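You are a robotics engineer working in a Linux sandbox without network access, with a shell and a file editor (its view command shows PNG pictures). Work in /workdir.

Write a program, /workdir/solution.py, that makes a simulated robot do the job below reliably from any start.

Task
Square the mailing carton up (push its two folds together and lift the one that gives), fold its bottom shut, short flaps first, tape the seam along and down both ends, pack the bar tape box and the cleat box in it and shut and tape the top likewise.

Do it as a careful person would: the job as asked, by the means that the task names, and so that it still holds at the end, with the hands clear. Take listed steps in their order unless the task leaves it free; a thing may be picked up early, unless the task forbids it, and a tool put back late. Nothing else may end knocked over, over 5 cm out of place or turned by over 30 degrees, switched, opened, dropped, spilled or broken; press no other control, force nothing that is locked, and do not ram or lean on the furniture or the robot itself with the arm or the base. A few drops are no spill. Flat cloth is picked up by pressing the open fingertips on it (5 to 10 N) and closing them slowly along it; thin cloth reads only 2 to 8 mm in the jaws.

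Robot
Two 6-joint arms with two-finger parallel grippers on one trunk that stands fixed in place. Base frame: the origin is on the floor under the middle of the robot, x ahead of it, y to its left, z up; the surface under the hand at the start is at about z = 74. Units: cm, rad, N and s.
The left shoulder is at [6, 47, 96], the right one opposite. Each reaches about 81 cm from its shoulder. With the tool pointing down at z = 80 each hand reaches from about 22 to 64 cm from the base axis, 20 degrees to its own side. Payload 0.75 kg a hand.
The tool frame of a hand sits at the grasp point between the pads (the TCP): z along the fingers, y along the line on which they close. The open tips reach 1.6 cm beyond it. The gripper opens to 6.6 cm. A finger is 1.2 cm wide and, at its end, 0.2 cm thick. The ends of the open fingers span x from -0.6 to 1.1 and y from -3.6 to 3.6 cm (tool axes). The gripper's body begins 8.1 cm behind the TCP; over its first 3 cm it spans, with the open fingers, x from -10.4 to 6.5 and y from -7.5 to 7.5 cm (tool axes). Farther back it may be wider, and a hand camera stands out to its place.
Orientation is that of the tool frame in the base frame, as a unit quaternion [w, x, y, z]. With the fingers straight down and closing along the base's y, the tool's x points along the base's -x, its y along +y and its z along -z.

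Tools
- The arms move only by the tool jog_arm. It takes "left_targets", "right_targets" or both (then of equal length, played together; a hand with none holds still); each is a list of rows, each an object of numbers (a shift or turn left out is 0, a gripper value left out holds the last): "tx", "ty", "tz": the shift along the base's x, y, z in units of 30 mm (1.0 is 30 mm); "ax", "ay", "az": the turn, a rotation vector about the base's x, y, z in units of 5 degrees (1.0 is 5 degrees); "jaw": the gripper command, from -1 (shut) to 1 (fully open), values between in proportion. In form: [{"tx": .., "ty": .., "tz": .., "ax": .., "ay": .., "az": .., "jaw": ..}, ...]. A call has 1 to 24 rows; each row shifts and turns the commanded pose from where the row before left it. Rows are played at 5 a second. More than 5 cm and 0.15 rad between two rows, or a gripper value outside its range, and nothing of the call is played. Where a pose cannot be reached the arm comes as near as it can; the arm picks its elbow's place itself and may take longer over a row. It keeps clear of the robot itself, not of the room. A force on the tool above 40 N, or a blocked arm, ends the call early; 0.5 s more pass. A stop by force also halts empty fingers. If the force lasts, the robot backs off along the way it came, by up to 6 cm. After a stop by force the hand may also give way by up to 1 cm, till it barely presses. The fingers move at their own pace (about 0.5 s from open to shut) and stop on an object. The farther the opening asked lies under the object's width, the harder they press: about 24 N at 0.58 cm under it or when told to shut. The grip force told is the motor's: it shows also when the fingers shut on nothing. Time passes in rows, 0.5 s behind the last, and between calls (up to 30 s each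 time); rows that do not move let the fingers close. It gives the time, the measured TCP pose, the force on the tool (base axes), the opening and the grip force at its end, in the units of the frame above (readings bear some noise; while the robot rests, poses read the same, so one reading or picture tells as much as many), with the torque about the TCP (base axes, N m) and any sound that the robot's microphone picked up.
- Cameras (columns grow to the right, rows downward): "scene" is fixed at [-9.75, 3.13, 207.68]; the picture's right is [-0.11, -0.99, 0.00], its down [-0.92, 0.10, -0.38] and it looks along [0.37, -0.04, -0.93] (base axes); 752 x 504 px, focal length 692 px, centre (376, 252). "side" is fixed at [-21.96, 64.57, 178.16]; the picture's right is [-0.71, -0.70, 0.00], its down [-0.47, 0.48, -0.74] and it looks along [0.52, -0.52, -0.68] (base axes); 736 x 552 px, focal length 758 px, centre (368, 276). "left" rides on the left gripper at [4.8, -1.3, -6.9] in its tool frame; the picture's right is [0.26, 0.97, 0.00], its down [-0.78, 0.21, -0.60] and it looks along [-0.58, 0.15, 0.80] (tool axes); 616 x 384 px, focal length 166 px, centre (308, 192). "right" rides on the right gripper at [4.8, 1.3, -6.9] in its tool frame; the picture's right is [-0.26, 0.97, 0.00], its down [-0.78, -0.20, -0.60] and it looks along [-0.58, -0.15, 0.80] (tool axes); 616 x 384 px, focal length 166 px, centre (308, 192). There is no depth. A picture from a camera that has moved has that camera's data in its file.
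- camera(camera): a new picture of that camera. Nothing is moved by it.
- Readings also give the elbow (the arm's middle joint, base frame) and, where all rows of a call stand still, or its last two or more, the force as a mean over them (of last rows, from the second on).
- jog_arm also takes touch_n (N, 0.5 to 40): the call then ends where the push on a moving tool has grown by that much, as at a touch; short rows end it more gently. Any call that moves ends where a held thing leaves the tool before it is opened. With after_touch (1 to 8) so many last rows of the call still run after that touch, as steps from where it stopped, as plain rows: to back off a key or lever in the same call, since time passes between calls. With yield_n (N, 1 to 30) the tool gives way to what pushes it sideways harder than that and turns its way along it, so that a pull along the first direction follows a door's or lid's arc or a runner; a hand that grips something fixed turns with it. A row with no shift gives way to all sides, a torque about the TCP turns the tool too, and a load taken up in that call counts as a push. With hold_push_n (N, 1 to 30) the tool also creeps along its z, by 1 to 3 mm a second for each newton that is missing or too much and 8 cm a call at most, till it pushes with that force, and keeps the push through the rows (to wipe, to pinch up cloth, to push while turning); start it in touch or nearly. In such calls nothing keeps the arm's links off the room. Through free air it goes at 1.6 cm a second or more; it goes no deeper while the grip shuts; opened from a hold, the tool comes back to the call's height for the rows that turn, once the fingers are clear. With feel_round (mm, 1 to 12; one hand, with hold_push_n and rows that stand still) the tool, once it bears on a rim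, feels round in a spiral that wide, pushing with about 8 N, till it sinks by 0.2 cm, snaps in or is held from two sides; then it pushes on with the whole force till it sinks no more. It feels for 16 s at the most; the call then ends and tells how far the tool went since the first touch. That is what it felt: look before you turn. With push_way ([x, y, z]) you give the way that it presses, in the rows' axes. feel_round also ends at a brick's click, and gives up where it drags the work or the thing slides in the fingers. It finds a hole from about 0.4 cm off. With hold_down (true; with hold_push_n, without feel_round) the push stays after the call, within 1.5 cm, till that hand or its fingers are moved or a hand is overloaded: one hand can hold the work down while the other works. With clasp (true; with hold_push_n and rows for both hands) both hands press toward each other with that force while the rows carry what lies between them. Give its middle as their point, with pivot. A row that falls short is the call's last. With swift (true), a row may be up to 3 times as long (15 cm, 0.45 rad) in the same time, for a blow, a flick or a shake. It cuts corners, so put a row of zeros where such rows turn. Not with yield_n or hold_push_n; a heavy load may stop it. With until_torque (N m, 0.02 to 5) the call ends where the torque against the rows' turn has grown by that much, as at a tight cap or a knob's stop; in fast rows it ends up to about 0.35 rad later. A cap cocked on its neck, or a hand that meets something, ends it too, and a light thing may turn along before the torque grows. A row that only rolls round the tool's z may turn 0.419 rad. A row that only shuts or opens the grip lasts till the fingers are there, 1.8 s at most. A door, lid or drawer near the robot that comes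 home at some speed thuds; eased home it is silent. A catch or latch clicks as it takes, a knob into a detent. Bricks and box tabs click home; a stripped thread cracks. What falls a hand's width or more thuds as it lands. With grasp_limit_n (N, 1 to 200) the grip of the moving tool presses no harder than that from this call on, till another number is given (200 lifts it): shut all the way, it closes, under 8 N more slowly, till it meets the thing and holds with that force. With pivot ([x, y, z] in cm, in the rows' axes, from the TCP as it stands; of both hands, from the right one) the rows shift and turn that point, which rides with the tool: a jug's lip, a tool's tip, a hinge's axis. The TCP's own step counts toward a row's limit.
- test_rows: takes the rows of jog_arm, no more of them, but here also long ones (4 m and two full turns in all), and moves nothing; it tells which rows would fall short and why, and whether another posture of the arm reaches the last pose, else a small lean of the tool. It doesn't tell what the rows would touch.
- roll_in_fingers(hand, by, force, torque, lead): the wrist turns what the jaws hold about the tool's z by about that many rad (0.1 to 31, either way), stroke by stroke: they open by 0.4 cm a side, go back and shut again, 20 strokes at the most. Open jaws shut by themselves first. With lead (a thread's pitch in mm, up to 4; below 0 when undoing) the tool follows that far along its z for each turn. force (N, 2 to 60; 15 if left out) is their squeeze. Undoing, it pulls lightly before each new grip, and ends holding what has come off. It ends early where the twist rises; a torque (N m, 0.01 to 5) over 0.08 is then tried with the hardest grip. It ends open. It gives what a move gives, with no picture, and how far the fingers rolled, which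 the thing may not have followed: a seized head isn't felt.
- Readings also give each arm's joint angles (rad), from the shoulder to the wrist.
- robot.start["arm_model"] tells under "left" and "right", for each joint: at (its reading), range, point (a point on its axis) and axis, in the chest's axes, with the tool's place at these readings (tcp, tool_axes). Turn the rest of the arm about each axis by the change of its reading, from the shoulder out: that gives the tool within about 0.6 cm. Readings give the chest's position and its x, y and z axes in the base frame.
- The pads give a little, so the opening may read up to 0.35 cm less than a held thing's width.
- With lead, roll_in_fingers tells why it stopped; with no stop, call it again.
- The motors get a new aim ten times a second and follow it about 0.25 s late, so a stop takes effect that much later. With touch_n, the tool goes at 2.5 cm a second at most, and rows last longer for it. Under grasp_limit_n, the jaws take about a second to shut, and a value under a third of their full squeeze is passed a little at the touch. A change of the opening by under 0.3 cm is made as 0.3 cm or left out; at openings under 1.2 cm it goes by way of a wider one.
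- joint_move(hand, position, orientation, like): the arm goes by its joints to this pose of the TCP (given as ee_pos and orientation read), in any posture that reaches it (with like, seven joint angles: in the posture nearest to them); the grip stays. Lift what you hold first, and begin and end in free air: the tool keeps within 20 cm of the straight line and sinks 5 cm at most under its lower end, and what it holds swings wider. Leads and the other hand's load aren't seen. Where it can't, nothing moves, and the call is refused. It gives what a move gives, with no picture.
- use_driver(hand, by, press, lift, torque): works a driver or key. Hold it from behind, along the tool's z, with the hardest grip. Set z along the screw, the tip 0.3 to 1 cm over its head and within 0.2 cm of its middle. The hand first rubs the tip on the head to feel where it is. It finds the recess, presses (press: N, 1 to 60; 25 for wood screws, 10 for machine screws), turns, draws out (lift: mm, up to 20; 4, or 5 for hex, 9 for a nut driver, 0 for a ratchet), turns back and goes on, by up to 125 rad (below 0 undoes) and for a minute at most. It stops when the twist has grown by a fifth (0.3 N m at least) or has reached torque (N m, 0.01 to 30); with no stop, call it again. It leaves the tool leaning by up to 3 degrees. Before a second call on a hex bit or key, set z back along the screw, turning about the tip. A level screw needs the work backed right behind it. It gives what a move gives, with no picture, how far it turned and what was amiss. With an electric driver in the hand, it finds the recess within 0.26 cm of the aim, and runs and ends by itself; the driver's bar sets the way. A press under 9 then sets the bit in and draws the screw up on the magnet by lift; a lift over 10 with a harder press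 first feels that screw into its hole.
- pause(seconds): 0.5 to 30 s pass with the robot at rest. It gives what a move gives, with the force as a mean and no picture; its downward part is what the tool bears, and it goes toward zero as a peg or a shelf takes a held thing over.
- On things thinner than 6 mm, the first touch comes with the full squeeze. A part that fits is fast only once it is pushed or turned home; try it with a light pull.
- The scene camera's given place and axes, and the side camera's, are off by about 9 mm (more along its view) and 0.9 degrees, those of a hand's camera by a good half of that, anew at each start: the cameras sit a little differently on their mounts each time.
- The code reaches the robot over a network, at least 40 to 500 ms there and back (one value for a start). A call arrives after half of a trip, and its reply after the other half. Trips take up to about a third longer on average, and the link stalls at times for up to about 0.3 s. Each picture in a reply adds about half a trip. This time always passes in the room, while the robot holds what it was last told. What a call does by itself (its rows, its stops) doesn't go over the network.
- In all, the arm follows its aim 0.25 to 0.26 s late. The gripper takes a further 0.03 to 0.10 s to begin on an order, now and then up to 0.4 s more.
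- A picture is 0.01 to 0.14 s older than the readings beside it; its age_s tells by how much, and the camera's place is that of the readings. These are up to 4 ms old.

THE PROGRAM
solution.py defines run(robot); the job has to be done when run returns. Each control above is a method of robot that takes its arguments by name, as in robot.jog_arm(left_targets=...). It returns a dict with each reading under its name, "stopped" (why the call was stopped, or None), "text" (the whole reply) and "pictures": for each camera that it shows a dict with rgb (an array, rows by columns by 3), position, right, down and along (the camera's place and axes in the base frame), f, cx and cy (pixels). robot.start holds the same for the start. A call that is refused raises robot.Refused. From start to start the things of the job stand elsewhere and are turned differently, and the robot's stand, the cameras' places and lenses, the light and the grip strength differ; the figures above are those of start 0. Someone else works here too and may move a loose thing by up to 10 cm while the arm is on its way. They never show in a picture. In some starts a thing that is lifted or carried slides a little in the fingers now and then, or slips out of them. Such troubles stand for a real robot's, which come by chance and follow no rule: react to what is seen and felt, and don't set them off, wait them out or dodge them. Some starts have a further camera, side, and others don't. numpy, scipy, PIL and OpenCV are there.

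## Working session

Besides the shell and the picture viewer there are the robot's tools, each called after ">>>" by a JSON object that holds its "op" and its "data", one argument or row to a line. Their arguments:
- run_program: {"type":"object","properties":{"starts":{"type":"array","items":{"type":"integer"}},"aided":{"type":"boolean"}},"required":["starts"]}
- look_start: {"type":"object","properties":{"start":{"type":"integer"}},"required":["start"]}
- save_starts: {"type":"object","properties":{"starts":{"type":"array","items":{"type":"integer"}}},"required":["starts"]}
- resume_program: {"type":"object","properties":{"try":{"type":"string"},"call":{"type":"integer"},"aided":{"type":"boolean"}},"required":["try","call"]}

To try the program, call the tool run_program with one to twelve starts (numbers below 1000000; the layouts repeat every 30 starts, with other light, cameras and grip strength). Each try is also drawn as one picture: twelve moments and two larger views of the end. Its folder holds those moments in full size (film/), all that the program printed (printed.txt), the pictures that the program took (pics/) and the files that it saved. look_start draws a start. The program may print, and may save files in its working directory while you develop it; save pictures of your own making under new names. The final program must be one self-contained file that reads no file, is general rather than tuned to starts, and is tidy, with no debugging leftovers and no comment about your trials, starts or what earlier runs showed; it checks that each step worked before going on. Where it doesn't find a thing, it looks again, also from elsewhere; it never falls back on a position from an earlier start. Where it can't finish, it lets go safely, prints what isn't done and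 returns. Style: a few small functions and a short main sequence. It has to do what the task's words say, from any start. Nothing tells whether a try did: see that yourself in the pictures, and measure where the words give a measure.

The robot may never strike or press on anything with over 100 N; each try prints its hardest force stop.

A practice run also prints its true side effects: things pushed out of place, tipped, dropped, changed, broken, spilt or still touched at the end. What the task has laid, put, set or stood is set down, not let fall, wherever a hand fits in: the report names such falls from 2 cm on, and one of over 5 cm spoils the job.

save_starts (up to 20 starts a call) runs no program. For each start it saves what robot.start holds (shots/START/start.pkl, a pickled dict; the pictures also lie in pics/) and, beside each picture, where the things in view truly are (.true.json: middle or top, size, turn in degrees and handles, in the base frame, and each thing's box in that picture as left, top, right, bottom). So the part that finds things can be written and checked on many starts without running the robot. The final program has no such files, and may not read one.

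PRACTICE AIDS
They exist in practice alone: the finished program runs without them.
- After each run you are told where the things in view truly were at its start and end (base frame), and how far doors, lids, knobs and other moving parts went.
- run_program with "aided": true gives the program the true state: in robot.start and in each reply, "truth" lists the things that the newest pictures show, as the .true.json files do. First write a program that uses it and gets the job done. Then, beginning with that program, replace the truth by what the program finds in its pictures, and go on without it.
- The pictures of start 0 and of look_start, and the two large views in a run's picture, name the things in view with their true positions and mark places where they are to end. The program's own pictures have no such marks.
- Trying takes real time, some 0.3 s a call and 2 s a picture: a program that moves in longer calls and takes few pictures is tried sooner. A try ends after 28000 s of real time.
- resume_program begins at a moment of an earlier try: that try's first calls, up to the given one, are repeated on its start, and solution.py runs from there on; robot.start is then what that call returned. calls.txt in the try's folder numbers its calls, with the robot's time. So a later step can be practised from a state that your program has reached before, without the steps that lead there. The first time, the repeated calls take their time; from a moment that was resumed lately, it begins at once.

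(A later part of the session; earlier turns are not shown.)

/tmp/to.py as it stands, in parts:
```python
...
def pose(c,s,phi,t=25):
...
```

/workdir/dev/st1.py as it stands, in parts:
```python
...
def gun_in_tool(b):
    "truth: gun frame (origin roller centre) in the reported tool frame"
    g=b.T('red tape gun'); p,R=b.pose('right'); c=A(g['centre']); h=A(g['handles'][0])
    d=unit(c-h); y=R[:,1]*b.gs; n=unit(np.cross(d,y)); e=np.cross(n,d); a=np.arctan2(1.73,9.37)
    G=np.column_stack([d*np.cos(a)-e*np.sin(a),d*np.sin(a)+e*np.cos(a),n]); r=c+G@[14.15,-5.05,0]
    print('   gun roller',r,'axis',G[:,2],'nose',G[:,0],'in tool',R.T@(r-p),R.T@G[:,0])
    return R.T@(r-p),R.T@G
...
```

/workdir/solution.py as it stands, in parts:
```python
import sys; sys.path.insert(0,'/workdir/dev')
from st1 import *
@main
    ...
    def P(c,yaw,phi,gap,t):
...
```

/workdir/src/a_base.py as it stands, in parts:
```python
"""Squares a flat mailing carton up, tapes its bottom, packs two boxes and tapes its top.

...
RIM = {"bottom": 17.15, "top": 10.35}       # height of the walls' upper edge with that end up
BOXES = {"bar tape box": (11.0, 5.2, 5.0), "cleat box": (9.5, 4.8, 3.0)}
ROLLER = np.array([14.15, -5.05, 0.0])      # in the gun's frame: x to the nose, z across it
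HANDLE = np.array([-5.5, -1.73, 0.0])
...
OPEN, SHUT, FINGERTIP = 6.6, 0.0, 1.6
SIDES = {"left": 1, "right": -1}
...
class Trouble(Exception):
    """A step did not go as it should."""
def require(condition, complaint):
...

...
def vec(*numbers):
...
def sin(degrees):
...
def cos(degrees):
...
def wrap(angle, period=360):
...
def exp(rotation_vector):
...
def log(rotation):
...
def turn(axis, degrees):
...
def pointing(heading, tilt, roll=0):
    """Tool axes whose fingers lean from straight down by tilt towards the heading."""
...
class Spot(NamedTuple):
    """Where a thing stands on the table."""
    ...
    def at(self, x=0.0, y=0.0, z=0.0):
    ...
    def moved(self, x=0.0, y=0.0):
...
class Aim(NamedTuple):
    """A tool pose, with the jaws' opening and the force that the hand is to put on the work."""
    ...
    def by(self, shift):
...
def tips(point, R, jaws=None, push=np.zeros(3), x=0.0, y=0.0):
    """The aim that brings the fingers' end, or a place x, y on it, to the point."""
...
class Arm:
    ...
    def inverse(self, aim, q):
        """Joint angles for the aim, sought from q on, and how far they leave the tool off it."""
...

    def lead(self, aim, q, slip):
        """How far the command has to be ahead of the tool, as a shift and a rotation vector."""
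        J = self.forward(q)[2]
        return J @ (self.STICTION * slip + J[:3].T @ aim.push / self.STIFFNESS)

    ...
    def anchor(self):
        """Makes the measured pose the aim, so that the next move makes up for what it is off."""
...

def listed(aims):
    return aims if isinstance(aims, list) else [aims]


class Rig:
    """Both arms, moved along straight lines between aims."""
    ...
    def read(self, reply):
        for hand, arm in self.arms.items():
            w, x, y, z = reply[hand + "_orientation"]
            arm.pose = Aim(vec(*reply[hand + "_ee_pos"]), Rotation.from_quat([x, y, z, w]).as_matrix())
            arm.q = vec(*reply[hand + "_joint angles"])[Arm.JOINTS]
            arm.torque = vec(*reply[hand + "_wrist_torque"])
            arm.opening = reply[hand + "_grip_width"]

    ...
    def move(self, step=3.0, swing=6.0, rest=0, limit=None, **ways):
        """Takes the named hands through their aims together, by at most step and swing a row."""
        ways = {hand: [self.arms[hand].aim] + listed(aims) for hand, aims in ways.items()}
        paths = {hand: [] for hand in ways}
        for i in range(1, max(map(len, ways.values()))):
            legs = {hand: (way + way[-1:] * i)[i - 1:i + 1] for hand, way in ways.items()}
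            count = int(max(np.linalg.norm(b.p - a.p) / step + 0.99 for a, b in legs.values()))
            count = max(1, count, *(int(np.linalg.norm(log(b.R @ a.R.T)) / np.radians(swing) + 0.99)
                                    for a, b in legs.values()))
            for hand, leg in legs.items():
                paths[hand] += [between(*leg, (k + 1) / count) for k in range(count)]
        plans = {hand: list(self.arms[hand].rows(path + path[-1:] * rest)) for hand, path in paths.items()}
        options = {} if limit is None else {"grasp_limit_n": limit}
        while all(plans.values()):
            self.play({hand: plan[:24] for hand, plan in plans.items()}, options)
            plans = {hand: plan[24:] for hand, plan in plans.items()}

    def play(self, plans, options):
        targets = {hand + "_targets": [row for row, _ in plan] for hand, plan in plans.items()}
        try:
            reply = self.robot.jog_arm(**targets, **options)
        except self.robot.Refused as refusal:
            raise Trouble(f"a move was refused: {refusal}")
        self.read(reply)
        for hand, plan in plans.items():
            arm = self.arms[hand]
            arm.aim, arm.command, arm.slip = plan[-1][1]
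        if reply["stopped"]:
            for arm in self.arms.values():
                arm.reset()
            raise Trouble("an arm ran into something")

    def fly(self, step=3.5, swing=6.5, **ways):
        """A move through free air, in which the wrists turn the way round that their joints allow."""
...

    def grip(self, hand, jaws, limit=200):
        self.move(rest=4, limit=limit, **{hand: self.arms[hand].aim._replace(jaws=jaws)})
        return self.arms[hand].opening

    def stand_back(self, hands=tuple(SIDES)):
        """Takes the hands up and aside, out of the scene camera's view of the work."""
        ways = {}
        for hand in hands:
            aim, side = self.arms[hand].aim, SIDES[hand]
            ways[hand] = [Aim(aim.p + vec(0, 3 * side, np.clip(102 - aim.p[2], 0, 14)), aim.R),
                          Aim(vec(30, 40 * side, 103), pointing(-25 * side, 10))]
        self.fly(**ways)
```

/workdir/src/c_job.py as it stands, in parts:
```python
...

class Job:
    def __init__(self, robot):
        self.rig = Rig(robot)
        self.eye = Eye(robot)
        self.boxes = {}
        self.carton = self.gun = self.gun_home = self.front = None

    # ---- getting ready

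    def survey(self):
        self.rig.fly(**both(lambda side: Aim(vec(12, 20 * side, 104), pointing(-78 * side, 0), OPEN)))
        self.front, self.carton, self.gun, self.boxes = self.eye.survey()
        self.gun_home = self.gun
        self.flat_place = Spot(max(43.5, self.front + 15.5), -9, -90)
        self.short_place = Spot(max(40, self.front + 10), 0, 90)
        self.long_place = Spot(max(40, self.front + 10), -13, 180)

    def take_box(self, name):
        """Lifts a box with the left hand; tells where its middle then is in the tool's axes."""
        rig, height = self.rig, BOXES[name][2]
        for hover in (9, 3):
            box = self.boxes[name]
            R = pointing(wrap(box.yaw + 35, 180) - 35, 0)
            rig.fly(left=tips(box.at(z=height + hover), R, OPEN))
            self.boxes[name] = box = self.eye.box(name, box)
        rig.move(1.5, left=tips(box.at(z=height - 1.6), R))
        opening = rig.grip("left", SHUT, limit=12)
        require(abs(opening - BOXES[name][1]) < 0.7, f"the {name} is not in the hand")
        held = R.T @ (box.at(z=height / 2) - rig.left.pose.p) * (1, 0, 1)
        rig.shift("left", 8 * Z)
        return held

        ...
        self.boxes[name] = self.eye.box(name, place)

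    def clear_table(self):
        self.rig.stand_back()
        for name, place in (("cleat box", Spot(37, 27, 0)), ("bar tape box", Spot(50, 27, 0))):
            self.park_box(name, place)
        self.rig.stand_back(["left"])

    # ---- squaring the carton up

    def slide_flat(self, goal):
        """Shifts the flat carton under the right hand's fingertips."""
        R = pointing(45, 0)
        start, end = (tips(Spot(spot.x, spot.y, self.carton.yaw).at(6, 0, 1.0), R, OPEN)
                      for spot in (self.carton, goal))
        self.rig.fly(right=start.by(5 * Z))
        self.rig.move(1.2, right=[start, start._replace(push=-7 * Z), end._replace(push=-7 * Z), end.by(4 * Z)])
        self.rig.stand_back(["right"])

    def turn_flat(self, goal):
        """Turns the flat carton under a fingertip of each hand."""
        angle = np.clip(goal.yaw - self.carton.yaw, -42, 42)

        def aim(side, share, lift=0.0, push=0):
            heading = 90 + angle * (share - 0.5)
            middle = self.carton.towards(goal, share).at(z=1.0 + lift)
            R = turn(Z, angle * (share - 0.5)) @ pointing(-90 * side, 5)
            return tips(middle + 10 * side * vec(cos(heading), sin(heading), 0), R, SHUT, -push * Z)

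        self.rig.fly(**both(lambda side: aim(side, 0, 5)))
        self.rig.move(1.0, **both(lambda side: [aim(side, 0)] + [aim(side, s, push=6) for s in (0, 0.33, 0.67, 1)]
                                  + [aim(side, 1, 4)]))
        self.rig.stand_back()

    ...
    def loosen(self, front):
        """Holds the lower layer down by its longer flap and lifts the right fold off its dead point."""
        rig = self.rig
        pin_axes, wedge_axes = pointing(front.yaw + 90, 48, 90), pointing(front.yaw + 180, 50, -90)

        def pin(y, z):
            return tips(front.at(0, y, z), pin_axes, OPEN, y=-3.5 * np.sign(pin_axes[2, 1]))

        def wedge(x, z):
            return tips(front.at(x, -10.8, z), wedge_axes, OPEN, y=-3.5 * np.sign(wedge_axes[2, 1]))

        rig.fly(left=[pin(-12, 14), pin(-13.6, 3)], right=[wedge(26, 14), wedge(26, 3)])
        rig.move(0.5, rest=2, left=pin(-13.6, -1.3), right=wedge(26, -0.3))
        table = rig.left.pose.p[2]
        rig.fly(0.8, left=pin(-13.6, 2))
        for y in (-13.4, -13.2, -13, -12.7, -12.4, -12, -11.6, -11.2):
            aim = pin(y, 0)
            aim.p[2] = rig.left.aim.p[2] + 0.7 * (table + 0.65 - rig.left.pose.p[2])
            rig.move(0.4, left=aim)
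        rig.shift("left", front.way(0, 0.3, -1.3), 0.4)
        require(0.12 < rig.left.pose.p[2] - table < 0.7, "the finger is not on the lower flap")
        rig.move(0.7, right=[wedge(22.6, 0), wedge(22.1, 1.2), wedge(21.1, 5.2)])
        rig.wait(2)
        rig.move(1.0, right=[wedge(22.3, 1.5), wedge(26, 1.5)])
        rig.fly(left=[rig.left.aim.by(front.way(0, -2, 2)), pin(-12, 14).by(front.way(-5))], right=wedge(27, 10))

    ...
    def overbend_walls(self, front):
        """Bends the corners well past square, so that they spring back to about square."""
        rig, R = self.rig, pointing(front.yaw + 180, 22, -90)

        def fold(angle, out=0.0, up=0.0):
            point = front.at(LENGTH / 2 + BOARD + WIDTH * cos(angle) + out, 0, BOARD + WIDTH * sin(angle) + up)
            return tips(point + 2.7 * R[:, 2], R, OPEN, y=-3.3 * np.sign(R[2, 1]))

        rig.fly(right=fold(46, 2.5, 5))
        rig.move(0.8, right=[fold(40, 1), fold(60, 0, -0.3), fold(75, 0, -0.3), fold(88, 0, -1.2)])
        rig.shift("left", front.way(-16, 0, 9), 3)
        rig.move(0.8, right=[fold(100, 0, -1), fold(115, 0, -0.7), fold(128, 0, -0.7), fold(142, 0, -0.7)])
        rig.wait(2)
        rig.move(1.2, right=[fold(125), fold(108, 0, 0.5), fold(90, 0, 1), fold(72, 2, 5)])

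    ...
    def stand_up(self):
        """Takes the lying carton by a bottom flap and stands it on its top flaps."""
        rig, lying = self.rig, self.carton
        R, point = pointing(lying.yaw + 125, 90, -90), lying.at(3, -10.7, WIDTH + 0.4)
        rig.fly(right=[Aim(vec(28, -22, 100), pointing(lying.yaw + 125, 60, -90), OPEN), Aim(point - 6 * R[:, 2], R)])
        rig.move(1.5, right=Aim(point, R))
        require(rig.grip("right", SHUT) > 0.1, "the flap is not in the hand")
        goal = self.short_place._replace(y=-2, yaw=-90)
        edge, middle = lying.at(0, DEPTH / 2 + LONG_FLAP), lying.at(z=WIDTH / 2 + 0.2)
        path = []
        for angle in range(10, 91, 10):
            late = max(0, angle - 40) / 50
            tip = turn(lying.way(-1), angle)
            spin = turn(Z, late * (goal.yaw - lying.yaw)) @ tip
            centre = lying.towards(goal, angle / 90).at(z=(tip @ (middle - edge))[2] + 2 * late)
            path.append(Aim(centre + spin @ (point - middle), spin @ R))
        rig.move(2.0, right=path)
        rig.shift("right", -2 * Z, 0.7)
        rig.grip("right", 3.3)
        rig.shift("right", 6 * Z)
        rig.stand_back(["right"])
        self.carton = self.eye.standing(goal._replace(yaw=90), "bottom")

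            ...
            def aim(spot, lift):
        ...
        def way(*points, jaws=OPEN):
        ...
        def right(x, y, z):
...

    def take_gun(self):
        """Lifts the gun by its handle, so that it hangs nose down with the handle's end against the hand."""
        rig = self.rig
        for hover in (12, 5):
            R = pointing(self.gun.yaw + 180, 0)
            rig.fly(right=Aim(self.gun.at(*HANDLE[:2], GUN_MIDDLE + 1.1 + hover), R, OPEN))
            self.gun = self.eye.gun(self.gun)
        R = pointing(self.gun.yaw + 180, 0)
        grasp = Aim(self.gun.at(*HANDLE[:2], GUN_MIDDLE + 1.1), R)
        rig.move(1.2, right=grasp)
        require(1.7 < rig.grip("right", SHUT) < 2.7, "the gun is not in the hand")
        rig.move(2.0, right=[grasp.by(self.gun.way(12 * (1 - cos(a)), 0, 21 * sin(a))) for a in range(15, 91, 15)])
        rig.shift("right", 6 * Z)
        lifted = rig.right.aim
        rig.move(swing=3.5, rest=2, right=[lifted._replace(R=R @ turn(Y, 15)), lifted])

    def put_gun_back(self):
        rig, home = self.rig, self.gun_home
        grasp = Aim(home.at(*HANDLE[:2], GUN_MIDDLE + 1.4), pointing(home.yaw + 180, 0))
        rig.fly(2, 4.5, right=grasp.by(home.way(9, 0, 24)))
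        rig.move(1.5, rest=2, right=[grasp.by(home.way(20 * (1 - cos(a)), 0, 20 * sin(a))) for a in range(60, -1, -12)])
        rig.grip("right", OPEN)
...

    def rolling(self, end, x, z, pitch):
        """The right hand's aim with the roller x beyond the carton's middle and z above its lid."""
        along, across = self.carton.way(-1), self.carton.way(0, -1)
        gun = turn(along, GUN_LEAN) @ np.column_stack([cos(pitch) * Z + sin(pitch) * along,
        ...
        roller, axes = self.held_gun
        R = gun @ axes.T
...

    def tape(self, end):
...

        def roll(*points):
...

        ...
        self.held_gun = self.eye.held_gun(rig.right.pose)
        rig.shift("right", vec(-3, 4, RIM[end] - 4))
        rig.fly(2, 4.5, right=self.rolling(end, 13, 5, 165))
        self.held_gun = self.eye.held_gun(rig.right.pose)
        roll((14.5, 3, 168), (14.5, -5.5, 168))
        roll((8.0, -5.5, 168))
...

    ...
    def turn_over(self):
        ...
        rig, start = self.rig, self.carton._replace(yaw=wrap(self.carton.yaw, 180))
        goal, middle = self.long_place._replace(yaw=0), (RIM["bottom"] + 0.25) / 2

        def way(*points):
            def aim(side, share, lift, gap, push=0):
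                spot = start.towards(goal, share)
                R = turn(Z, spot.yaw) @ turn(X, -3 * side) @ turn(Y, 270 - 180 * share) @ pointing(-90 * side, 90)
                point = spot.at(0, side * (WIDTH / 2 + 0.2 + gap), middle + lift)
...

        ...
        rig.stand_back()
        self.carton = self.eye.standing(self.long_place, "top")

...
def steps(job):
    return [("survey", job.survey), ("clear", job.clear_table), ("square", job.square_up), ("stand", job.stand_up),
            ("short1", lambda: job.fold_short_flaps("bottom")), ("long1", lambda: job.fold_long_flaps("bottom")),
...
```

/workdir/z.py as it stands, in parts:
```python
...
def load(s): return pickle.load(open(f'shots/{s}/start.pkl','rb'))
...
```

```bash
cd /workdir; cat > src/b_eye.py <<'E'


class Eye:
    def __init__(self, robot):
        self.robot = robot
E
cat > dev/build <<'E'
#!/bin/sh
cd /workdir; cat src/a_base.py src/b_eye.py src/c_job.py > dev/core.py
E
cat > dev/prep <<'E'
#!/usr/bin/env python3
"prep [from=TRY:step] [to=step] [watch=a,b] [eye=truth|both|real] [x=...]: sets up the dev solution.py"
import sys,json,os,glob,pickle
os.system('/workdir/dev/build'); cfg=dict(a.split('=',1) for a in sys.argv[1:])
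if 'from' in cfg:
    t,s=cfg['from'].split(':'); f=glob.glob(f'/workdir/runs/{t}*/ck_{s}.pkl')[0]; cfg['from']=f; cfg['step']=s
    print('resume',f.split('/')[-2],'call',int(open(f[:-4]+'.n').read()))
open('/workdir/solution.py','w').write(f"import sys; sys.path.insert(0,'/workdir/dev')\nimport wrap\ndef run(robot): wrap.run(robot,{cfg!r})\n")
E
cat > dev/wrap.py <<'E'
"development wrapper: logging, checkpoints, truth"
import sys,pickle,traceback,os,cv2,numpy as np,core,time
from core import *
np.set_printoptions(precision=2,suppress=True,linewidth=220,floatmode='maxprec')
A=np.array
class Proxy:
    def __init__(s,rb): s.rb=rb; s.start=rb.start; s.Refused=rb.Refused; s.n=0; s.truth={}; s.last=rb.start; s.note(rb.start); s.fresh=set()
    def note(s,r):
        s.fresh=set()
        for t in r.get('truth') or []: s.truth[t['name']]=t; s.fresh.add(t['name'])
    def call(s,f,**k):
        r=getattr(s.rb,f)(**k); s.n+=1; s.note(r)
        if f!='camera': s.last=r
        else: s.pic=r['pictures'][k['camera']]; s.cam=k['camera']
        for k in r:
            if 'out of reach' in k: print('SHORT',k[:5],r[k][:110])
        if r.get('stopped'): print('STOP',r['stopped'][:120])
        if r.get('sound'): print('SOUND',r['sound'])
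        return r
    def jog_arm(s,**k): return s.call('jog_arm',**k)
    def pause(s,**k): return s.call('pause',**k)
    def camera(s,**k): return s.call('camera',**k)
    def T(s,n): return s.truth.get(n) or s.truth.get('mailing carton '+n)
def state(P):
    c=P.T('mailing carton'); t=''
    for e in('bottom','top'): t+=' '+e[0]+':'+','.join('%.0f'%P.T(f'{w} {e} flap')['now'] if P.T(f'{w} {e} flap') else '?' for w in('left','right','front','back'))
    return f"box {c['centre']} yaw {c['yaw']:.0f} tilt {c['tilt']} wall {(P.T('left wall') or {}).get('now')}{t}" if c else ''
def gun_frame(P,R):
    g=P.T('red tape gun'); c=A(g['centre']); d=c-g['handles'][0]; d/=np.linalg.norm(d); n=np.cross(d,-R[:,1]); n/=np.linalg.norm(n); e=np.cross(n,d); a=np.arctan2(1.73,9.37)
    G=np.column_stack([d*np.cos(a)-e*np.sin(a),d*np.sin(a)+e*np.cos(a),n]); return c+G@ROLLER,G
class Truth:
    "what Eye tells, from the true state"
    def __init__(s,P): s.P=P
    def cams(s,m,a):
        return {'box':['left'],'gun':['right']}.get(m,['scene'])
    def spot(s,n): t=s.P.T(n); return Spot(*t['centre'][:2],t['yaw'])
    def survey(s): return FRONT.get(int(os.getcwd().split('start')[-1])%30 if 'start' in os.getcwd() else 0,22),s.flat(None),s.gun(None),{n:s.spot(n) for n in BOXES}
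    def box(s,n,guess): return s.spot(n)
    def gun(s,guess): return s.spot('red tape gun')
    def flat(s,guess): return s.spot('mailing carton').moved(7)
    def lying(s,guess): return s.spot('mailing carton'),(s.P.T('left wall') if 'mailing carton left wall' in s.P.fresh else s.P.T('right wall'))['now']
    def standing(s,guess,end):
        f=s.P.T('mailing carton'); c=(A(f['centre'])+s.P.T('back wall')['centre'])/2 if {'mailing carton','mailing carton back wall'}<=s.P.fresh else s.P.T('inside')['top']
        return Spot(c[0],c[1],guess.yaw+wrap(s.P.T('inside')['yaw']-guess.yaw,180))
    shut=standing
    def held_gun(s,pose):
        r,G=gun_frame(s.P,pose.R); t=pose.R.T@G[:,0]
        print('   held: roller',pose.R.T@(r-pose.p),'beta %.0f play %.0f'%(np.degrees(np.arctan2(t[0],t[2])),np.degrees(np.arcsin(t[1]))))
        return pose.R.T@(r-pose.p),pose.R.T@G
FRONT={1:30,5:28,9:27,10:30,11:30,13:29,14:30,15:29,16:30,18:29,19:29,20:30,23:27,25:30,27:28,29:29}
def save_pic(P,name,extra=None):
    d=dict(P.pic); cv2.imwrite(name+'.png',d.pop('rgb')[...,::-1])
    pickle.dump(dict(cam=d,name=P.cam,truth={k:P.truth[k] for k in P.fresh},**(extra or {})),open(name+'.pk','wb'))
class Spy:
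    def __init__(s,P,job,mode): s.P,s.job,s.mode,s.real=P,job,mode,job.eye; s.true=Truth(P)
    def __getattr__(s,m):
        def f(*a):
            for c in s.true.cams(m,a):
                s.P.camera(camera=c); save_pic(s.P,'%03d_%s'%(s.P.n,m),dict(args=a,poses={h:tuple(x.pose[:2]) for h,x in s.job.rig.arms.items()}))
            v=getattr(s.true,m)(*a)
            if m!='held_gun': print('  see',s.P.n,m,rnd(v),state(s.P) if m not in('box','gun') else '')
            return v
        return f
def rnd(v):
    if isinstance(v,dict): return {k:rnd(x) for k,x in v.items()}
    if isinstance(v,(tuple,list)): return tuple(rnd(x) for x in v)
    return round(float(v),1) if np.isscalar(v) and not isinstance(v,str) else v
def run(robot,cfg):
    sys.stdout=open('log.txt','w',buffering=1); P=Proxy(robot); job=Job(P); t0=time.time()
    if 'from' in cfg:
        ck=pickle.load(open(cfg['from'],'rb')); P.n=ck['n']; P.truth=ck['truth']; job.__dict__.update(ck['job']); job.eye.__dict__.update(ck.get('eye',{}))
        for h,a in job.rig.arms.items(): a.__dict__.update(ck['arms'][h])
    eye=job.eye; job.eye=Spy(P,job,cfg.get('eye','truth')); watch=cfg.get('watch','').split(','); move=Rig.move; cur=['']
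    def logged(s,*a,**k):
        try: move(s,*a,**k)
        finally:
            fr=[f for f in traceback.extract_stack() if f.filename.endswith('core.py') and f.name not in('fly','shift','grip','move','stand_back','roll','run','<lambda>')]
            w=cur[0] in watch or (fr and fr[-1].name in watch); r=P.last; t=''
            for h in SIDES:
                if h in k:
                    m=s.arms[h]; t+=f" {h[0].upper()} {np.round(m.pose.p,1)} d{np.round(m.pose.p-m.aim.p,1)} F{np.round(r[h+'_force'])} T{m.torque} w{m.opening}"
            line=f"#{P.n} {fr[-1].name if fr else ''}:{fr[-1].lineno if fr else ''}{t}"; open('moves.txt','a').write(line+'\n')
            if w and not any(f.name in('fly','stand_back') for f in traceback.extract_stack()):
                P.camera(camera='side' if 'side' in P.start.get('pictures',{'side':0}) and cfg.get('cam')!='scene' else 'scene'); save_pic(P,'w%03d'%P.n); print(line)
                if cur[0].startswith('tape') and s.right.opening<3 and 'right' in k:
                    p,G=gun_frame(P,s.right.pose.R); c=Truth(P).standing(job.carton,0); C=turn(Z,c.yaw+180); x=C.T@G[:,0]; t=s.right.pose.R.T@G[:,0]
                    print('      roller',np.round(C.T@(p-c.at(z=RIM['bottom' if cur[0][-1]=='1' else 'top']+.25)),1),'u %.0f lean %.0f beta %.0f play %.0f'%(180-np.degrees(np.arctan2(x[0],-x[2])),np.degrees(np.arcsin(x[1])),np.degrees(np.arctan2(t[0],t[2])),np.degrees(np.arcsin(t[1]))),rnd(c))
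                else: print('     ',state(P))
    Rig.move=logged
    go='from' not in cfg
    try:
        for name,step in steps(job):
            go=go or name==cfg['step']
            if not go: continue
            cur[0]=name
            pickle.dump(dict(n=P.n,truth=P.truth,job={k:v for k,v in job.__dict__.items() if k not in('rig','eye')},eye={k:v for k,v in eye.__dict__.items() if k not in('robot','rig')},arms={h:dict(a.__dict__) for h,a in job.rig.arms.items()}),open(f'ck_{name}.pkl','wb')); open(f'ck_{name}.n','w').write(str(P.n))
            if name==cfg.get('to'): break
            print('==',name,P.n,'t',P.last.get('time_s'),'real %.0f'%(time.time()-t0)); step()
    except Trouble as e:
        print('TROUBLE',cur[0],e,[(f.name,f.lineno) for f in traceback.extract_tb(e.__traceback__)[1:]])
        if hasattr(robot,'dry'): return
        P.camera(camera='scene'); save_pic(P,'trouble'); print(state(P))
    except Exception: traceback.print_exc(file=sys.stdout)
    print('end',P.n,'real %.0f'%(time.time()-t0))
E
cat > dev/dry.py <<'E'
#!/usr/bin/env python3
"kinematic dry run of the core: dry.py [start]"
import sys,os,pickle,json,glob; sys.path.insert(0,'/workdir/dev'); os.system('/workdir/dev/build')
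import numpy as np,core
from core import *
np.set_printoptions(precision=2,suppress=True,linewidth=200)
class Fake:
    Refused=KeyError
    def __init__(s,n): s.start=pickle.load(open(f'/workdir/shots/{n}/start.pkl','rb')); s.r=dict(s.start); s.n=0; s.rows=0
    def jog_arm(s,**kw):
        r=s.r; s.n+=1
        for h,a in s.job.rig.arms.items():
            if h+'_targets' not in kw: continue
            p,R=a.command[:2]; q=a.q; s.rows+=len(kw[h+'_targets'])/(len([k for k in kw if 'targets' in k]))
            for w in kw[h+'_targets']:
                d=vec(*[w[k] for k in('tx','ty','tz')])*3; t=np.radians(vec(*[w[k] for k in('ax','ay','az')])*5)
                if np.linalg.norm(d)>5 or np.linalg.norm(t)>0.15: print('ROW TOO LONG',where(),d,t)
                p=p+d; R=exp(t)@R; q0=q; q,e=a.inverse(Aim(p,R),q)
                m=np.minimum(q-a.limits[:,0],a.limits[:,1]-q)
                if e>0.3 or m[[0,1,3,4,5]].min()<0.04 or q[2]<0.25 or np.abs(q-q0).max()>0.6: s.warn[(where(),h)]=(p,q,round(e,1),round(np.abs(q-q0).max(),1))
            x=Rotation.from_matrix(R).as_quat(); r[h+'_ee_pos']=p; r[h+'_orientation']=[x[3],*x[:3]]; r[h+'_joint angles']=np.insert(q,2,0)
            if '-v' in sys.argv: print(where(),h[0],p,q)
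        return r
    def pause(s,**k): return s.r
def where():
    import traceback
    f=[f for f in traceback.extract_stack() if f.filename.endswith('core.py') and f.name not in('fly','shift','grip','move','stand_back','roll','play','require')][-1]; return f'{f.name}:{f.lineno}'
class Ideal:
    def __init__(s,n,job):
        s.job=job; s.T={t['name']:t for k in (0,n) for f in glob.glob(f'/workdir/shots/{k}/pics/*.true.json') for t in json.load(open(f))['things']}; s.n=n
    def spot(s,n): t=s.T[n]; return Spot(*t['centre'][:2],t['yaw'])
    def survey(s):
        import wrap as W
        return W.FRONT.get(s.n,22),s.spot('mailing carton').moved(7),s.spot('red tape gun'),{n:s.spot(n) for n in BOXES}
    def box(s,n,g): return g
    def lying(s,g): return g,90
    def held_gun(s,pose,*a):
        G=turn(Y,24)@np.array([[0,0,-1.],[0,-1,0],[1,0,0]])@np.diag([1,1,-1.]); G[:,2]=np.cross(G[:,0],G[:,1]); return vec(0,0,1.1)+G@(ROLLER-HANDLE),G
    def __getattr__(s,m): return lambda g,*a: g
def req(c,t):
    if not c and 'reach' in t: raise Trouble(t)
core.require=req
for n in [int(a) for a in sys.argv[1:] if a[0]!='-'] or [0]:
    F=Fake(n); F.warn={}; job=F.job=Job(F); job.eye=Ideal(n,job)
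    def patch(name,f):
        g=getattr(job,name)
        def h(goal): g(goal); job.carton=f(goal)
        setattr(job,name,h)
    patch('slide_flat',lambda g:g._replace(yaw=job.carton.yaw)); patch('turn_flat',lambda g:g._replace(yaw=job.carton.yaw+np.clip(g.yaw-job.carton.yaw,-42,42)))
    for name,step in steps(job):
        try: step()
        except Trouble as e:
            import traceback; print(n,'TROUBLE',name,e,[(f.name,f.lineno) for f in traceback.extract_tb(e.__traceback__)[1:]]); break
    for k,v in F.warn.items(): print(n,'warn',k,*v)
    print(n,'dry done',F.n,'calls',int(F.rows),'rows')
E
chmod +x dev/build dev/prep; cp dev/dry.py /tmp/dry_new.py; time python3 dev/dry.py 0
```

```text
ROW TOO LONG fold_long_flaps:545 [-0.69  1.17 -5.8 ] [ 0.1   0.05 -0.  ]
0 TROUBLE tape1 a way is out of the arm's reach [('<lambda>', 657), ('tape', 595), ('shift', 275), ('move', 234), ('rows', 179), ('req', 41)]
0 warn ('stand_up:475', 'right') [ 39.42  -5.06 100.35] [ 0.95  0.15  1.86 -0.65  0.24 -0.31] 0.0 0.6
0 dry done 97 calls 967 rows
real	0m3.688s
user	0m2.930s
sys	0m0.225s
```

```bash
cd /workdir; python3 - <<'E'
import re
p='src/a_base.py'; s=open(p).read()
s=s.replace('''            count = int(max(np.linalg.norm(b.p - a.p) / step + 0.99 for a, b in legs.values()))
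            count = max(1, count, *(int(np.linalg.norm(log(b.R @ a.R.T)) / np.radians(swing) + 0.99)
                                    for a, b in legs.values()))
''','''            count = max(rows_needed(*leg, step, swing) for leg in legs.values())
''')
s=s.replace('''def listed(aims):''','''def rows_needed(start, goal, step, swing):
    shift = np.linalg.norm(goal.p - start.p) / step + np.linalg.norm(goal.push - start.push) / 3
    return int(max(1, shift + 0.99, np.linalg.norm(log(goal.R @ start.R.T)) / np.radians(swing) + 0.99))


def listed(aims):''')
open(p,'w').write(s)
p='src/c_job.py'; s=open(p).read()
s=s.replace("push=16","push=13").replace("push=18","push=14")
s=s.replace('''        rig.shift("right", vec(-3, 4, RIM[end] - 4))
        rig.fly(2, 4.5, right=self.rolling(end, 13, 5, 165))
''','''        rig.fly(2, 4.5, right=[self.rolling(end, 10, 2, 168).by(-18 * Y), self.rolling(end, 14.5, 2, 168)])
''').replace("roll((14.5, 3, 168), (14.5, -5.5, 168))","roll((14.5, -5.5, 168))")
open(p,'w').write(s)
E
python3 dev/dry.py 0 1 23 21 11
```

```text
0 TROUBLE tape1 a place is out of the arm's reach [('<lambda>', 659), ('tape', 598), ('fly', 265), ('posture', 155), ('req', 41)]
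0 warn ('stand_up:478', 'right') [ 39.42  -5.06 100.35] [ 0.95  0.15  1.86 -0.65  0.24 -0.31] 0.0 0.6
0 dry done 97 calls 982 rows
1 TROUBLE clear a place is out of the arm's reach [('clear_table', 351), ('park_box', 340), ('take_box', 329), ('fly', 265), ('posture', 155), ('req', 41)]
1 dry done 11 calls 84 rows
23 TROUBLE tape1 a place is out of the arm's reach [('<lambda>', 659), ('tape', 598), ('fly', 265), ('posture', 155), ('req', 41)]
23 warn ('stand_up:478', 'right') [ 39.42  -5.06 100.35] [ 0.95  0.15  1.86 -0.65  0.24 -0.32] 0.0 0.6
23 dry done 100 calls 1060 rows
21 TROUBLE square a way is out of the arm's reach [('square_up', 457), ('overbend_walls', 446), ('move', 237), ('rows', 179), ('req', 41)]
21 warn ('overbend_walls:445', 'right') [ 44.66 -21.43  89.39] [ 0.43  0.39  1.66  0.43  1.02 -3.02] 0.0 0.1
21 dry done 48 calls 429 rows
11 TROUBLE clear a place is out of the arm's reach [('clear_table', 351), ('park_box', 340), ('take_box', 329), ('fly', 265), ('posture', 155), ('req', 41)]
11 dry done 11 calls 96 rows
```

```bash
cd /workdir; cat > /tmp/r.py <<'E'
import sys,pickle; sys.path.insert(0,'/workdir/dev')
from core import *
np.set_printoptions(precision=2,suppress=True,linewidth=200)
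st=pickle.load(open('/workdir/shots/0/start.pkl','rb')); arms={h:Arm(st['arm_model'][h],vec(0,0,96)) for h in SIDES}
def ik(h,a,q=None):
    q0=vec(-0.6*SIDES[h],0.4,1.3,0,1.2,0) if q is None else q
    best=min((arms[h].inverse(a,np.r_[q0[:3],w]) for w in [q0[3:]]+[(f,1.2,r) for f in(-1.5,0,1.5) for r in(-2,0,2)]),key=lambda t:round(t[1],1)); return best[0],round(best[1],1)
if __name__=='__main__':
  for t,name in((22,'straddle'),(50,'wedge')):
    for roll in(-90,90):
        R=pointing(90,t,roll); print(name,roll,'mount dir',-R[:,0],ik('right',tips(vec(44,-25,80),R)))
  print('fold',ik('right',tips(vec(44,-25,76),pointing(-90,0))),-pointing(-90,0)[:,0])
  for y in(-20,-17,-14,-11):
    R=turn(X,-3)@turn(Y,270)@pointing(-90,90); print(y,ik('left',tips(vec(40,y+7.2,83),R)), R[:,2])
E
python3 /tmp/r.py
```

```text
straddle -90 mount dir [-1.  0.  0.] (array([ 0.35,  0.45,  1.87, -2.61, -0.76, -0.03]), np.float64(0.0))
straddle 90 mount dir [ 1. -0.  0.] (array([ 0.35,  0.45,  1.87,  0.54,  0.76, -0.03]), np.float64(0.0))
wedge -90 mount dir [-1.  0.  0.] (array([0.14, 0.56, 1.96, 1.21, 0.94, 2.36]), np.float64(0.0))
wedge 90 mount dir [ 1. -0.  0.] (array([ 0.14,  0.56,  1.96,  1.21,  0.94, -0.78]), np.float64(0.0))
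fold (array([0.52, 0.59, 1.71, 0.  , 0.84, 2.09]), np.float64(0.0)) [ 0. -1. -0.]
-20 (array([0.84, 1.15, 1.2 , 2.27, 1.05, 2.15]), np.float64(0.0)) [ 0.   -1.    0.05]
-17 (array([0.8 , 1.09, 1.34, 2.27, 1.13, 2.1 ]), np.float64(0.0)) [ 0.   -1.    0.05]
-14 (array([0.76, 1.04, 1.46, 2.25, 1.19, 2.06]), np.float64(0.0)) [ 0.   -1.    0.05]
-11 (array([0.71, 1.01, 1.56, 2.22, 1.25, 2.02]), np.float64(0.0)) [ 0.   -1.    0.05]
```

```bash
cd /workdir; python3 - <<'E'
p='src/a_base.py'; s=open(p).read()
s=s.replace('''    def lead(self, aim, q, slip):''','''    def stretch(self, aim):
        """The distance from the shoulder to the wrist at this aim."""
        return np.linalg.norm(aim.p - 20 * aim.R[:, 2] - self.points[1])

    def lead(self, aim, q, slip):''')
open(p,'w').write(s)
p='src/c_job.py'; s=open(p).read()
i=s.index("    def take_box"); j=s.index("    # ---- squaring")
s=s[:i]+'''    def box_grasp(self, name, least_tilt):
        """The most upright grasp across the box that the left arm reaches with ease."""
        box = self.boxes[name]
        heading = wrap(box.yaw + 45, 180) - 45
        for tilt in range(least_tilt, 55, 5):
            grasp = tips(box.at(z=BOXES[name][2] - 1.6), pointing(heading, tilt))
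            if self.rig.left.stretch(grasp) < 57:
                break
        return grasp

    def take_box(self, name, least_tilt=0):
        """Lifts a box with the left hand; gives the hand's aim for it as a function of where it is to be."""
        rig = self.rig
        for hover in (11, 5):
            grasp = self.box_grasp(name, least_tilt)
            rig.fly(left=grasp.by(hover * (Z - grasp.R[:, 2]) / 2)._replace(jaws=OPEN))
            self.boxes[name] = self.eye.box(name, self.boxes[name])
        rig.move(1.5, left=self.box_grasp(name, least_tilt))
        opening = rig.grip("left", SHUT, limit=12)
        require(abs(opening - BOXES[name][1]) < 0.7, f"the {name} is not in the hand")
        box, grasp = self.boxes[name], rig.left.pose
        box = box._replace(yaw=wrap(box.yaw + 45, 180) - 45)
        offset = (turn(Z, -box.yaw) @ (grasp.p - box.at())) * (1, 0, 1)
        rig.shift("left", 8 * Z - 3 * grasp.R[:, 2] * (1, 1, 0))
        return lambda spot, z: Aim(spot.at(*offset) + z * Z, turn(Z, spot.yaw - box.yaw) @ grasp.R)

    def park_box(self, name, place):
        rig = self.rig
        holding = self.take_box(name)
        rig.fly(left=holding(place, 7))
        rig.move(1.5, left=holding(place, 0))
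        rig.grip("left", OPEN)
        rig.shift("left", 9 * Z)
        self.boxes[name] = self.eye.box(name, place)

    def clear_table(self):
        self.rig.stand_back()
        for name, place in (("cleat box", Spot(35.5, 27, -90)), ("bar tape box", Spot(52, 27, -90))):
            self.park_box(name, place)
        self.rig.stand_back(["left"])

'''+s[j:]
s=s.replace("pointing(front.yaw + 180, 50, -90)","pointing(front.yaw + 180, 50, 90)").replace("pointing(front.yaw + 180, 22, -90)","pointing(front.yaw + 180, 22, 90)")
s=s.replace("Spot(max(40, self.front + 10), 0, 90)","Spot(40, 0, 90)").replace("Spot(max(40, self.front + 10), -13, 180)","Spot(40, -20, 180)")
s=s.replace("[self.rolling(end, 10, 2, 168).by(-18 * Y), self.rolling(end, 14.5, 2, 168)]","[self.rolling(end, 15, -3, 168).by(-18 * Y), self.rolling(end, 15, -5.5, 168)]").replace("        roll((14.5, -5.5, 168))\n","")
s=s.replace("turn(X, -3 * side)","turn(X, 3 * side)").replace("self.long_place._replace(yaw=0)","Spot(40, -8, 0)").replace('self.eye.standing(self.long_place, "top")','self.eye.standing(goal._replace(yaw=180), "top")')
open(p,'w').write(s)
E
python3 dev/dry.py 0 1 23 21 11 16 10
```

```text
0 warn ('stand_up:492', 'right') [ 39.42  -5.06 100.35] [ 0.95  0.15  1.86 -0.65  0.24 -0.31] 0.0 0.6
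0 dry done 183 calls 2081 rows
1 TROUBLE tape1 a way is out of the arm's reach [('<lambda>', 672), ('tape', 610), ('take_gun', 582), ('shift', 282), ('move', 241), ('rows', 183), ('req', 41)]
1 warn ('stand_up:492', 'right') [ 40.41  -5.06 100.4 ] [ 0.93  0.17  1.83 -0.57  0.23 -0.4 ] 0.0 0.7
1 dry done 93 calls 937 rows
23 warn ('stand_up:492', 'right') [ 39.42  -5.06 100.35] [ 0.95  0.15  1.86 -0.65  0.24 -0.32] 0.0 0.6
23 dry done 186 calls 2162 rows
21 warn ('stand_up:492', 'right') [ 39.35  -5.31 100.35] [ 0.91  0.14  1.88 -0.17  0.18 -0.86] 0.0 0.9
21 dry done 177 calls 1984 rows
11 warn ('stand_up:492', 'right') [ 40.41  -5.06 100.4 ] [ 0.93  0.17  1.83 -0.57  0.23 -0.4 ] 0.0 0.7
11 dry done 184 calls 2108 rows
16 warn ('take_box:344', 'left') [56.96  3.27 78.39] [ 0.51  1.2   0.72  0.95  0.97 -1.52] 0.0 0.0
16 warn ('take_box:345', 'left') [56.96  3.27 78.39] [ 0.51  1.2   0.72  0.95  0.97 -1.52] 0.0 0.0
16 dry done 178 calls 1995 rows
10 warn ('stand_up:492', 'right') [ 40.41  -5.06 100.41] [ 0.93  0.17  1.84 -0.57  0.23 -0.4 ] 0.0 0.7
10 dry done 184 calls 2122 rows
```

```bash
cd /workdir; python3 - <<'E'
p='src/c_job.py'; s=open(p).read()
i=s.index("    def take_gun"); j=s.index("    def rolling")
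s=s[:i]+'''    def take_gun(self):
        """Lifts the gun by its handle, so that it hangs nose down with the handle's end against the hand."""
        rig = self.rig
        for hover in (12, 5):
            rig.fly(right=gun_raised(self.gun, 0).by(hover * Z)._replace(jaws=OPEN))
            self.gun = self.eye.gun(self.gun)
        rig.move(1.2, right=gun_raised(self.gun, 0))
        require(1.7 < rig.grip("right", SHUT) < 2.7, "the gun is not in the hand")
        raised = gun_raised(self.gun, 45).by(8 * Z)
        seated = raised._replace(R=pointing(self.gun.yaw + 180, -40))
        rig.move(2.0, 4, rest=2, right=[gun_raised(self.gun, angle) for angle in (15, 30, 45)] + [raised, seated])

    def put_gun_back(self):
        rig, home = self.rig, self.gun_home
        rig.fly(2, 4.5, right=gun_raised(home, 45).by(6 * Z))
        rig.move(1.5, 4, rest=2, right=[gun_raised(home, angle).by(0.3 * Z) for angle in (45, 30, 15, 0)])
        rig.grip("right", OPEN)
        rig.shift("right", 10 * Z)
        self.gun = self.eye.gun(home)

'''+s[j:]
s=s.replace('''class Job:''','''def gun_raised(gun, angle):
    """The right hand's aim on the gun's handle, raised by the angle while the nose stays on the table."""
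    point = gun.at(*HANDLE[:2], GUN_MIDDLE + 1.1) + gun.way(20 * (1 - cos(angle)), 0, 20 * sin(angle))
    return Aim(point, pointing(gun.yaw + 180, -0.45 * angle))


class Job:''')
s=s.replace('''        rig.shift("right", 6 * Z)
        rig.stand_back(["right"])
        self.carton = self.eye.standing(goal._replace(yaw=90)''','''        rig.shift("right", 6 * Z)
        rig.stand_back(["right"])
        self.carton = self.eye.standing(goal._replace(yaw=90)''')
open(p,'w').write(s)
E
python3 dev/dry.py 0 1 21 29 22 | grep -v stand_up; dev/prep to=short1
```

```text
0 dry done 179 calls 2042 rows
1 dry done 179 calls 2072 rows
21 dry done 173 calls 1954 rows
29 dry done 180 calls 2076 rows
22 dry done 179 calls 2051 rows
```

```bash
cd /workdir
dev/prep to=tape1
```

```text
(no output)
```

>>> {"op": "run_program", "data": {
  "starts": [1],
  "aided": true
}}

```text
start 1: the program ran to its end; ended at 106 s after 44 calls; force stops 1, the hardest at 40 N; side effects: none; picture: runs/053_start1/film.png
truly, at the start (base frame, cm): mailing carton middle [45.1, -15.7, 74.2], turned -55.0 degrees; bar tape box middle [57.0, 7.0, 76.5], turned -90.0 degrees; mailing carton inside top [41.4, -18.3, 81.3], turned -55.0 degrees; cleat box middle [42.5, 4.6, 75.5], turned -46.0 degrees; mailing carton back bottom flap middle [46.1, -32.2, 75.1], turned to 0.0 degrees (shut 90.0, open 0.0); mailing carton back wall middle [53.2, -27.2, 75.1], turned to 178.0 degrees (shut 90.0, open 0.0); mailing carton front bottom flap middle [38.0, -20.7, 74.2], turned to 0.0 degrees (shut 90.0, open 0.0); mailing carton left bottom flap middle [36.6, -18.0, 74.8], turned to 0.0 degrees (shut 90.0, open 0.0); mailing carton left wall middle [43.3, -13.3, 74.8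], turned to 2.0 degrees (shut 90.0, open 0.0); mailing carton back top flap middle [60.2, -22.2, 75.1], turned to 0.0 degrees (shut 90.0, open 0.0); red tape gun middle [53.7, -53.2, 76.9], turned 15.0 degrees; mailing carton front top flap middle [52.1, -10.8, 74.2], turned to 0.0 degrees (shut 90.0, open 0.0); mailing carton left top flap middle [50.1, -8.5, 74.8], turned to 0.0 degrees (shut 90.0, open 0.0)
truly, at the end (base frame, cm): mailing carton middle [44.9, -2.0, 74.2], turned -90.0 degrees; bar tape box middle [52.6, 27.1, 76.5], turned -89.0 degrees; mailing carton inside top [40.5, -2.1, 81.3], turned -90.0 degrees; cleat box middle [35.4, 27.0, 75.5], turned -89.0 degrees; mailing carton front bottom flap middle [36.3, -2.1, 74.2], turned to 0.0 degrees (shut 90.0, open 0.0); mailing carton left bottom flap middle [36.7, 0.9, 74.8], turned to 0.0 degrees (shut 90.0, open 0.0); mailing carton right bottom flap middle [36.8, -19.1, 74.4], turned to 0.0 degrees (shut 90.0, open 0.0); mailing carton back bottom flap middle [36.4, -16.1, 75.1], turned to 0.0 degrees (shut 90.0, open 0.0); mailing carton left wall middle [44.9, 1.0, 74.8], turned to 2.0 degrees (shut 90.0, open 0.0); mailing carton right wall middle [45.0, -19.1, 74.4], turned to 2.0 degrees (shut 90.0, open 0.0); mailing carton back wall middle [45.0, -16.0, 75.1], turned to 178.0 degrees (shut 90.0, open 0.0); mailing carton left top flap middle [53.2, 1.0, 74.8], turned to 0.0 degrees (shut 90.0, open 0.0); mailing carton front top flap middle [53.6, -2.0, 74.2], turned to 0.0 degrees (shut 90.0, open 0.0); mailing carton back top flap middle [53.6, -16.0, 75.1], turned to 0.0 degrees (shut 90.0, open 0.0); red tape gun middle [53.7, -53.2, 76.9], turned 15.0 degrees
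truly, parts that move: mailing carton back bottom flap turns from 90 (shut) to 0 (open) degrees: 0 at the start, 0 to 0 on the way, 0 at the end; mailing carton back wall turns from 90 (shut) to 0 (open) degrees: 178 at the start, 178 to 178 on the way, 178 at the end; mailing carton front bottom flap turns from 90 (shut) to 0 (open) degrees: 0 at the start, 0 to 0 on the way, 0 at the end; mailing carton left bottom flap turns from 90 (shut) to 0 (open) degrees: 0 at the start, 0 to 0 on the way, 0 at the end; mailing carton left wall turns from 90 (shut) to 0 (open) degrees: 2 at the start, 2 to 2 on the way, 2 at the end; mailing carton back top flap turns from 90 (shut) to 0 (open) degrees: 0 at the start, 0 to 0 on the way, 0 at the end; mailing carton front top flap turns from 90 (shut) to 0 (open) degrees: 0 at the start, 0 to 0 on the way, 0 at the end; mailing carton left top flap turns from 90 (shut) to 0 (open) degrees: 0 at the start, 0 to 0 on the way, 0 at the end
```

```bash
cd /workdir; d=$(dev/last); cat $d/log.txt; tail -5 $d/moves.txt
```

```text
== survey 0 t 0.0 real 0
  see 2 survey (30.0, (49.1, -21.4, -55.0), (53.7, -53.2, 15.0), {'bar tape box': (57.0, 7.0, -90.0), 'cleat box': (42.5, 4.6, -46.0)}) box [45.1, -15.7, 74.2] yaw -55 tilt 0 wall 2.0 b:0,?,0,0 t:0,?,0,0
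== clear 2 t 4.0 real 3
  see 5 box (42.5, 4.6, -46.0) 
  see 7 box (42.5, 4.6, -46.0) 
  see 15 box (35.4, 27.0, -89.0) 
  see 17 box (57.0, 7.0, -90.0) 
  see 19 box (57.0, 7.0, -90.0) 
  see 27 box (52.6, 27.1, -89.0) 
== square 28 t 53.0 real 45
  see 29 flat (49.1, -21.4, -55.0) box [45.1, -15.7, 74.2] yaw -55 tilt 0 wall 2.0 b:0,?,0,0 t:0,-0,0,0
  see 34 flat (39.8, -5.0, -54.0) box [35.7, 0.7, 74.2] yaw -54 tilt 0 wall 2.0 b:0,?,0,0 t:0,-0,0,0
  see 38 flat (39.1, -4.1, -90.0) box [39.1, 2.9, 74.2] yaw -90 tilt 0 wall 2.0 b:0,?,0,0 t:0,-0,0,0
  see 42 flat (44.9, -9.0, -90.0) box [44.9, -2.0, 74.2] yaw -90 tilt 0 wall 2.0 b:0,?,0,0 t:0,-0,0,0
STOP stopped in row 10 (left hand): the force on the tool passed its limit at 40 N (the readings are from after the stop); th
TROUBLE square an arm ran into something [('square_up', 475), ('loosen', 427), ('logged', 75), ('move', 244), ('play', 260)]
#39 slide_flat:381 R [ 38.9 -10.6  80.8] d[-0.2 -0.5 -0.8] F[-5. -8.  1.] T[ 0.08 -0.06 -0.07] w6.6
#40 slide_flat:382 R [ 45.4 -15.   80.1] d[-0.1  0.  -0.5] F[ 0.  1. -5.] T[ 0.07 -0.05 -0.07] w6.6
#41 slide_flat:383 R [ 30.3 -39.6 103.7] d[0.3 0.4 0.7] F[4. 3. 2.] T[ 0.03 -0.11 -0.09] w6.6
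#43 loosen:426 L [32.4 -1.4 79.9] d[-0.1  0.6 -0.8] F[ 0. -1.  4.] T[0.1  0.01 0.06] w6.6 R [ 33.8 -27.1  80.7] d[-0.3 -0.1 -0. ] F[-3. -2.  4.] T[0.09 0.15 0.03] w6.6
#44 loosen:427 L [32.4 -1.8 78. ] d[0. 0. 0.] F[-1.  1.  2.] T[-0.05  0.23 -0.04] w6.56 R [ 34.1 -27.   77.8] d[0. 0. 0.] F[-1. -3.  3.] T[-0.34  0.07 -0.08] w6.54
```

```bash
cd /workdir; python3 - <<'E'
p='src/a_base.py'; s=open(p).read()
s=s.replace('''    def grip(self, hand''','''    def touch(self, hand, way, reach):
        """Feels forward in short steps till the tool lags behind its aim, and tells where it then is."""
        arm = self.arms[hand]
        self.shift(hand, 0.4 * way)
        arm.anchor()
        for _ in range(int(reach / 0.3)):
            self.shift(hand, 0.3 * way)
            if (arm.aim.p - arm.pose.p) @ way > 0.45:
                return arm.pose.p
        raise Trouble("the hand finds nothing where it feels")

    def grip(self, hand''')
open(p,'w').write(s)
p='src/c_job.py'; s=open(p).read()
s=s.replace('''        rig.fly(left=[pin(-12, 14), pin(-13.6, 3)], right=[wedge(26, 14), wedge(26, 3)])
        rig.move(0.5, rest=2, left=pin(-13.6, -1.3), right=wedge(26, -0.3))
        table = rig.left.pose.p[2]
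''','''        rig.fly(left=[pin(-12, 14), pin(-13.6, 3.5)], right=[wedge(26, 14), wedge(26, 3.5)])
        rig.move(1.0, left=pin(-13.6, 1.8), right=wedge(26, 1.8))
        table = rig.touch("left", -Z, 3.5)[2]
        wedge_height = (rig.touch("right", -Z, 3.5) - wedge(26, 0).p)[2]
''')
s=s.replace("right=[wedge(22.6, 0), wedge(22.1, 1.2), wedge(21.1, 5.2)])","right=[wedge(x, z + wedge_height) for x, z in ((26, 0), (22.6, 0), (22.1, 1.2), (21.1, 5.2))])")
open(p,'w').write(s)
p='src/c_job.py'; s=open(p).read()
s=s.replace('("square", job.square_up)','("lay", job.lay_flat_straight), ("square", job.square_up)')
open(p,'w').write(s)
p='dev/wrap.py'; s=open(p).read()
s=s.replace("('fly','shift','grip','move','stand_back','roll','run','<lambda>')","('fly','shift','grip','move','stand_back','roll','run','<lambda>','touch')")
open(p,'w').write(s)
E
dev/prep from=053:square to=tape1
```

```text
resume 053_start1 call 28
```

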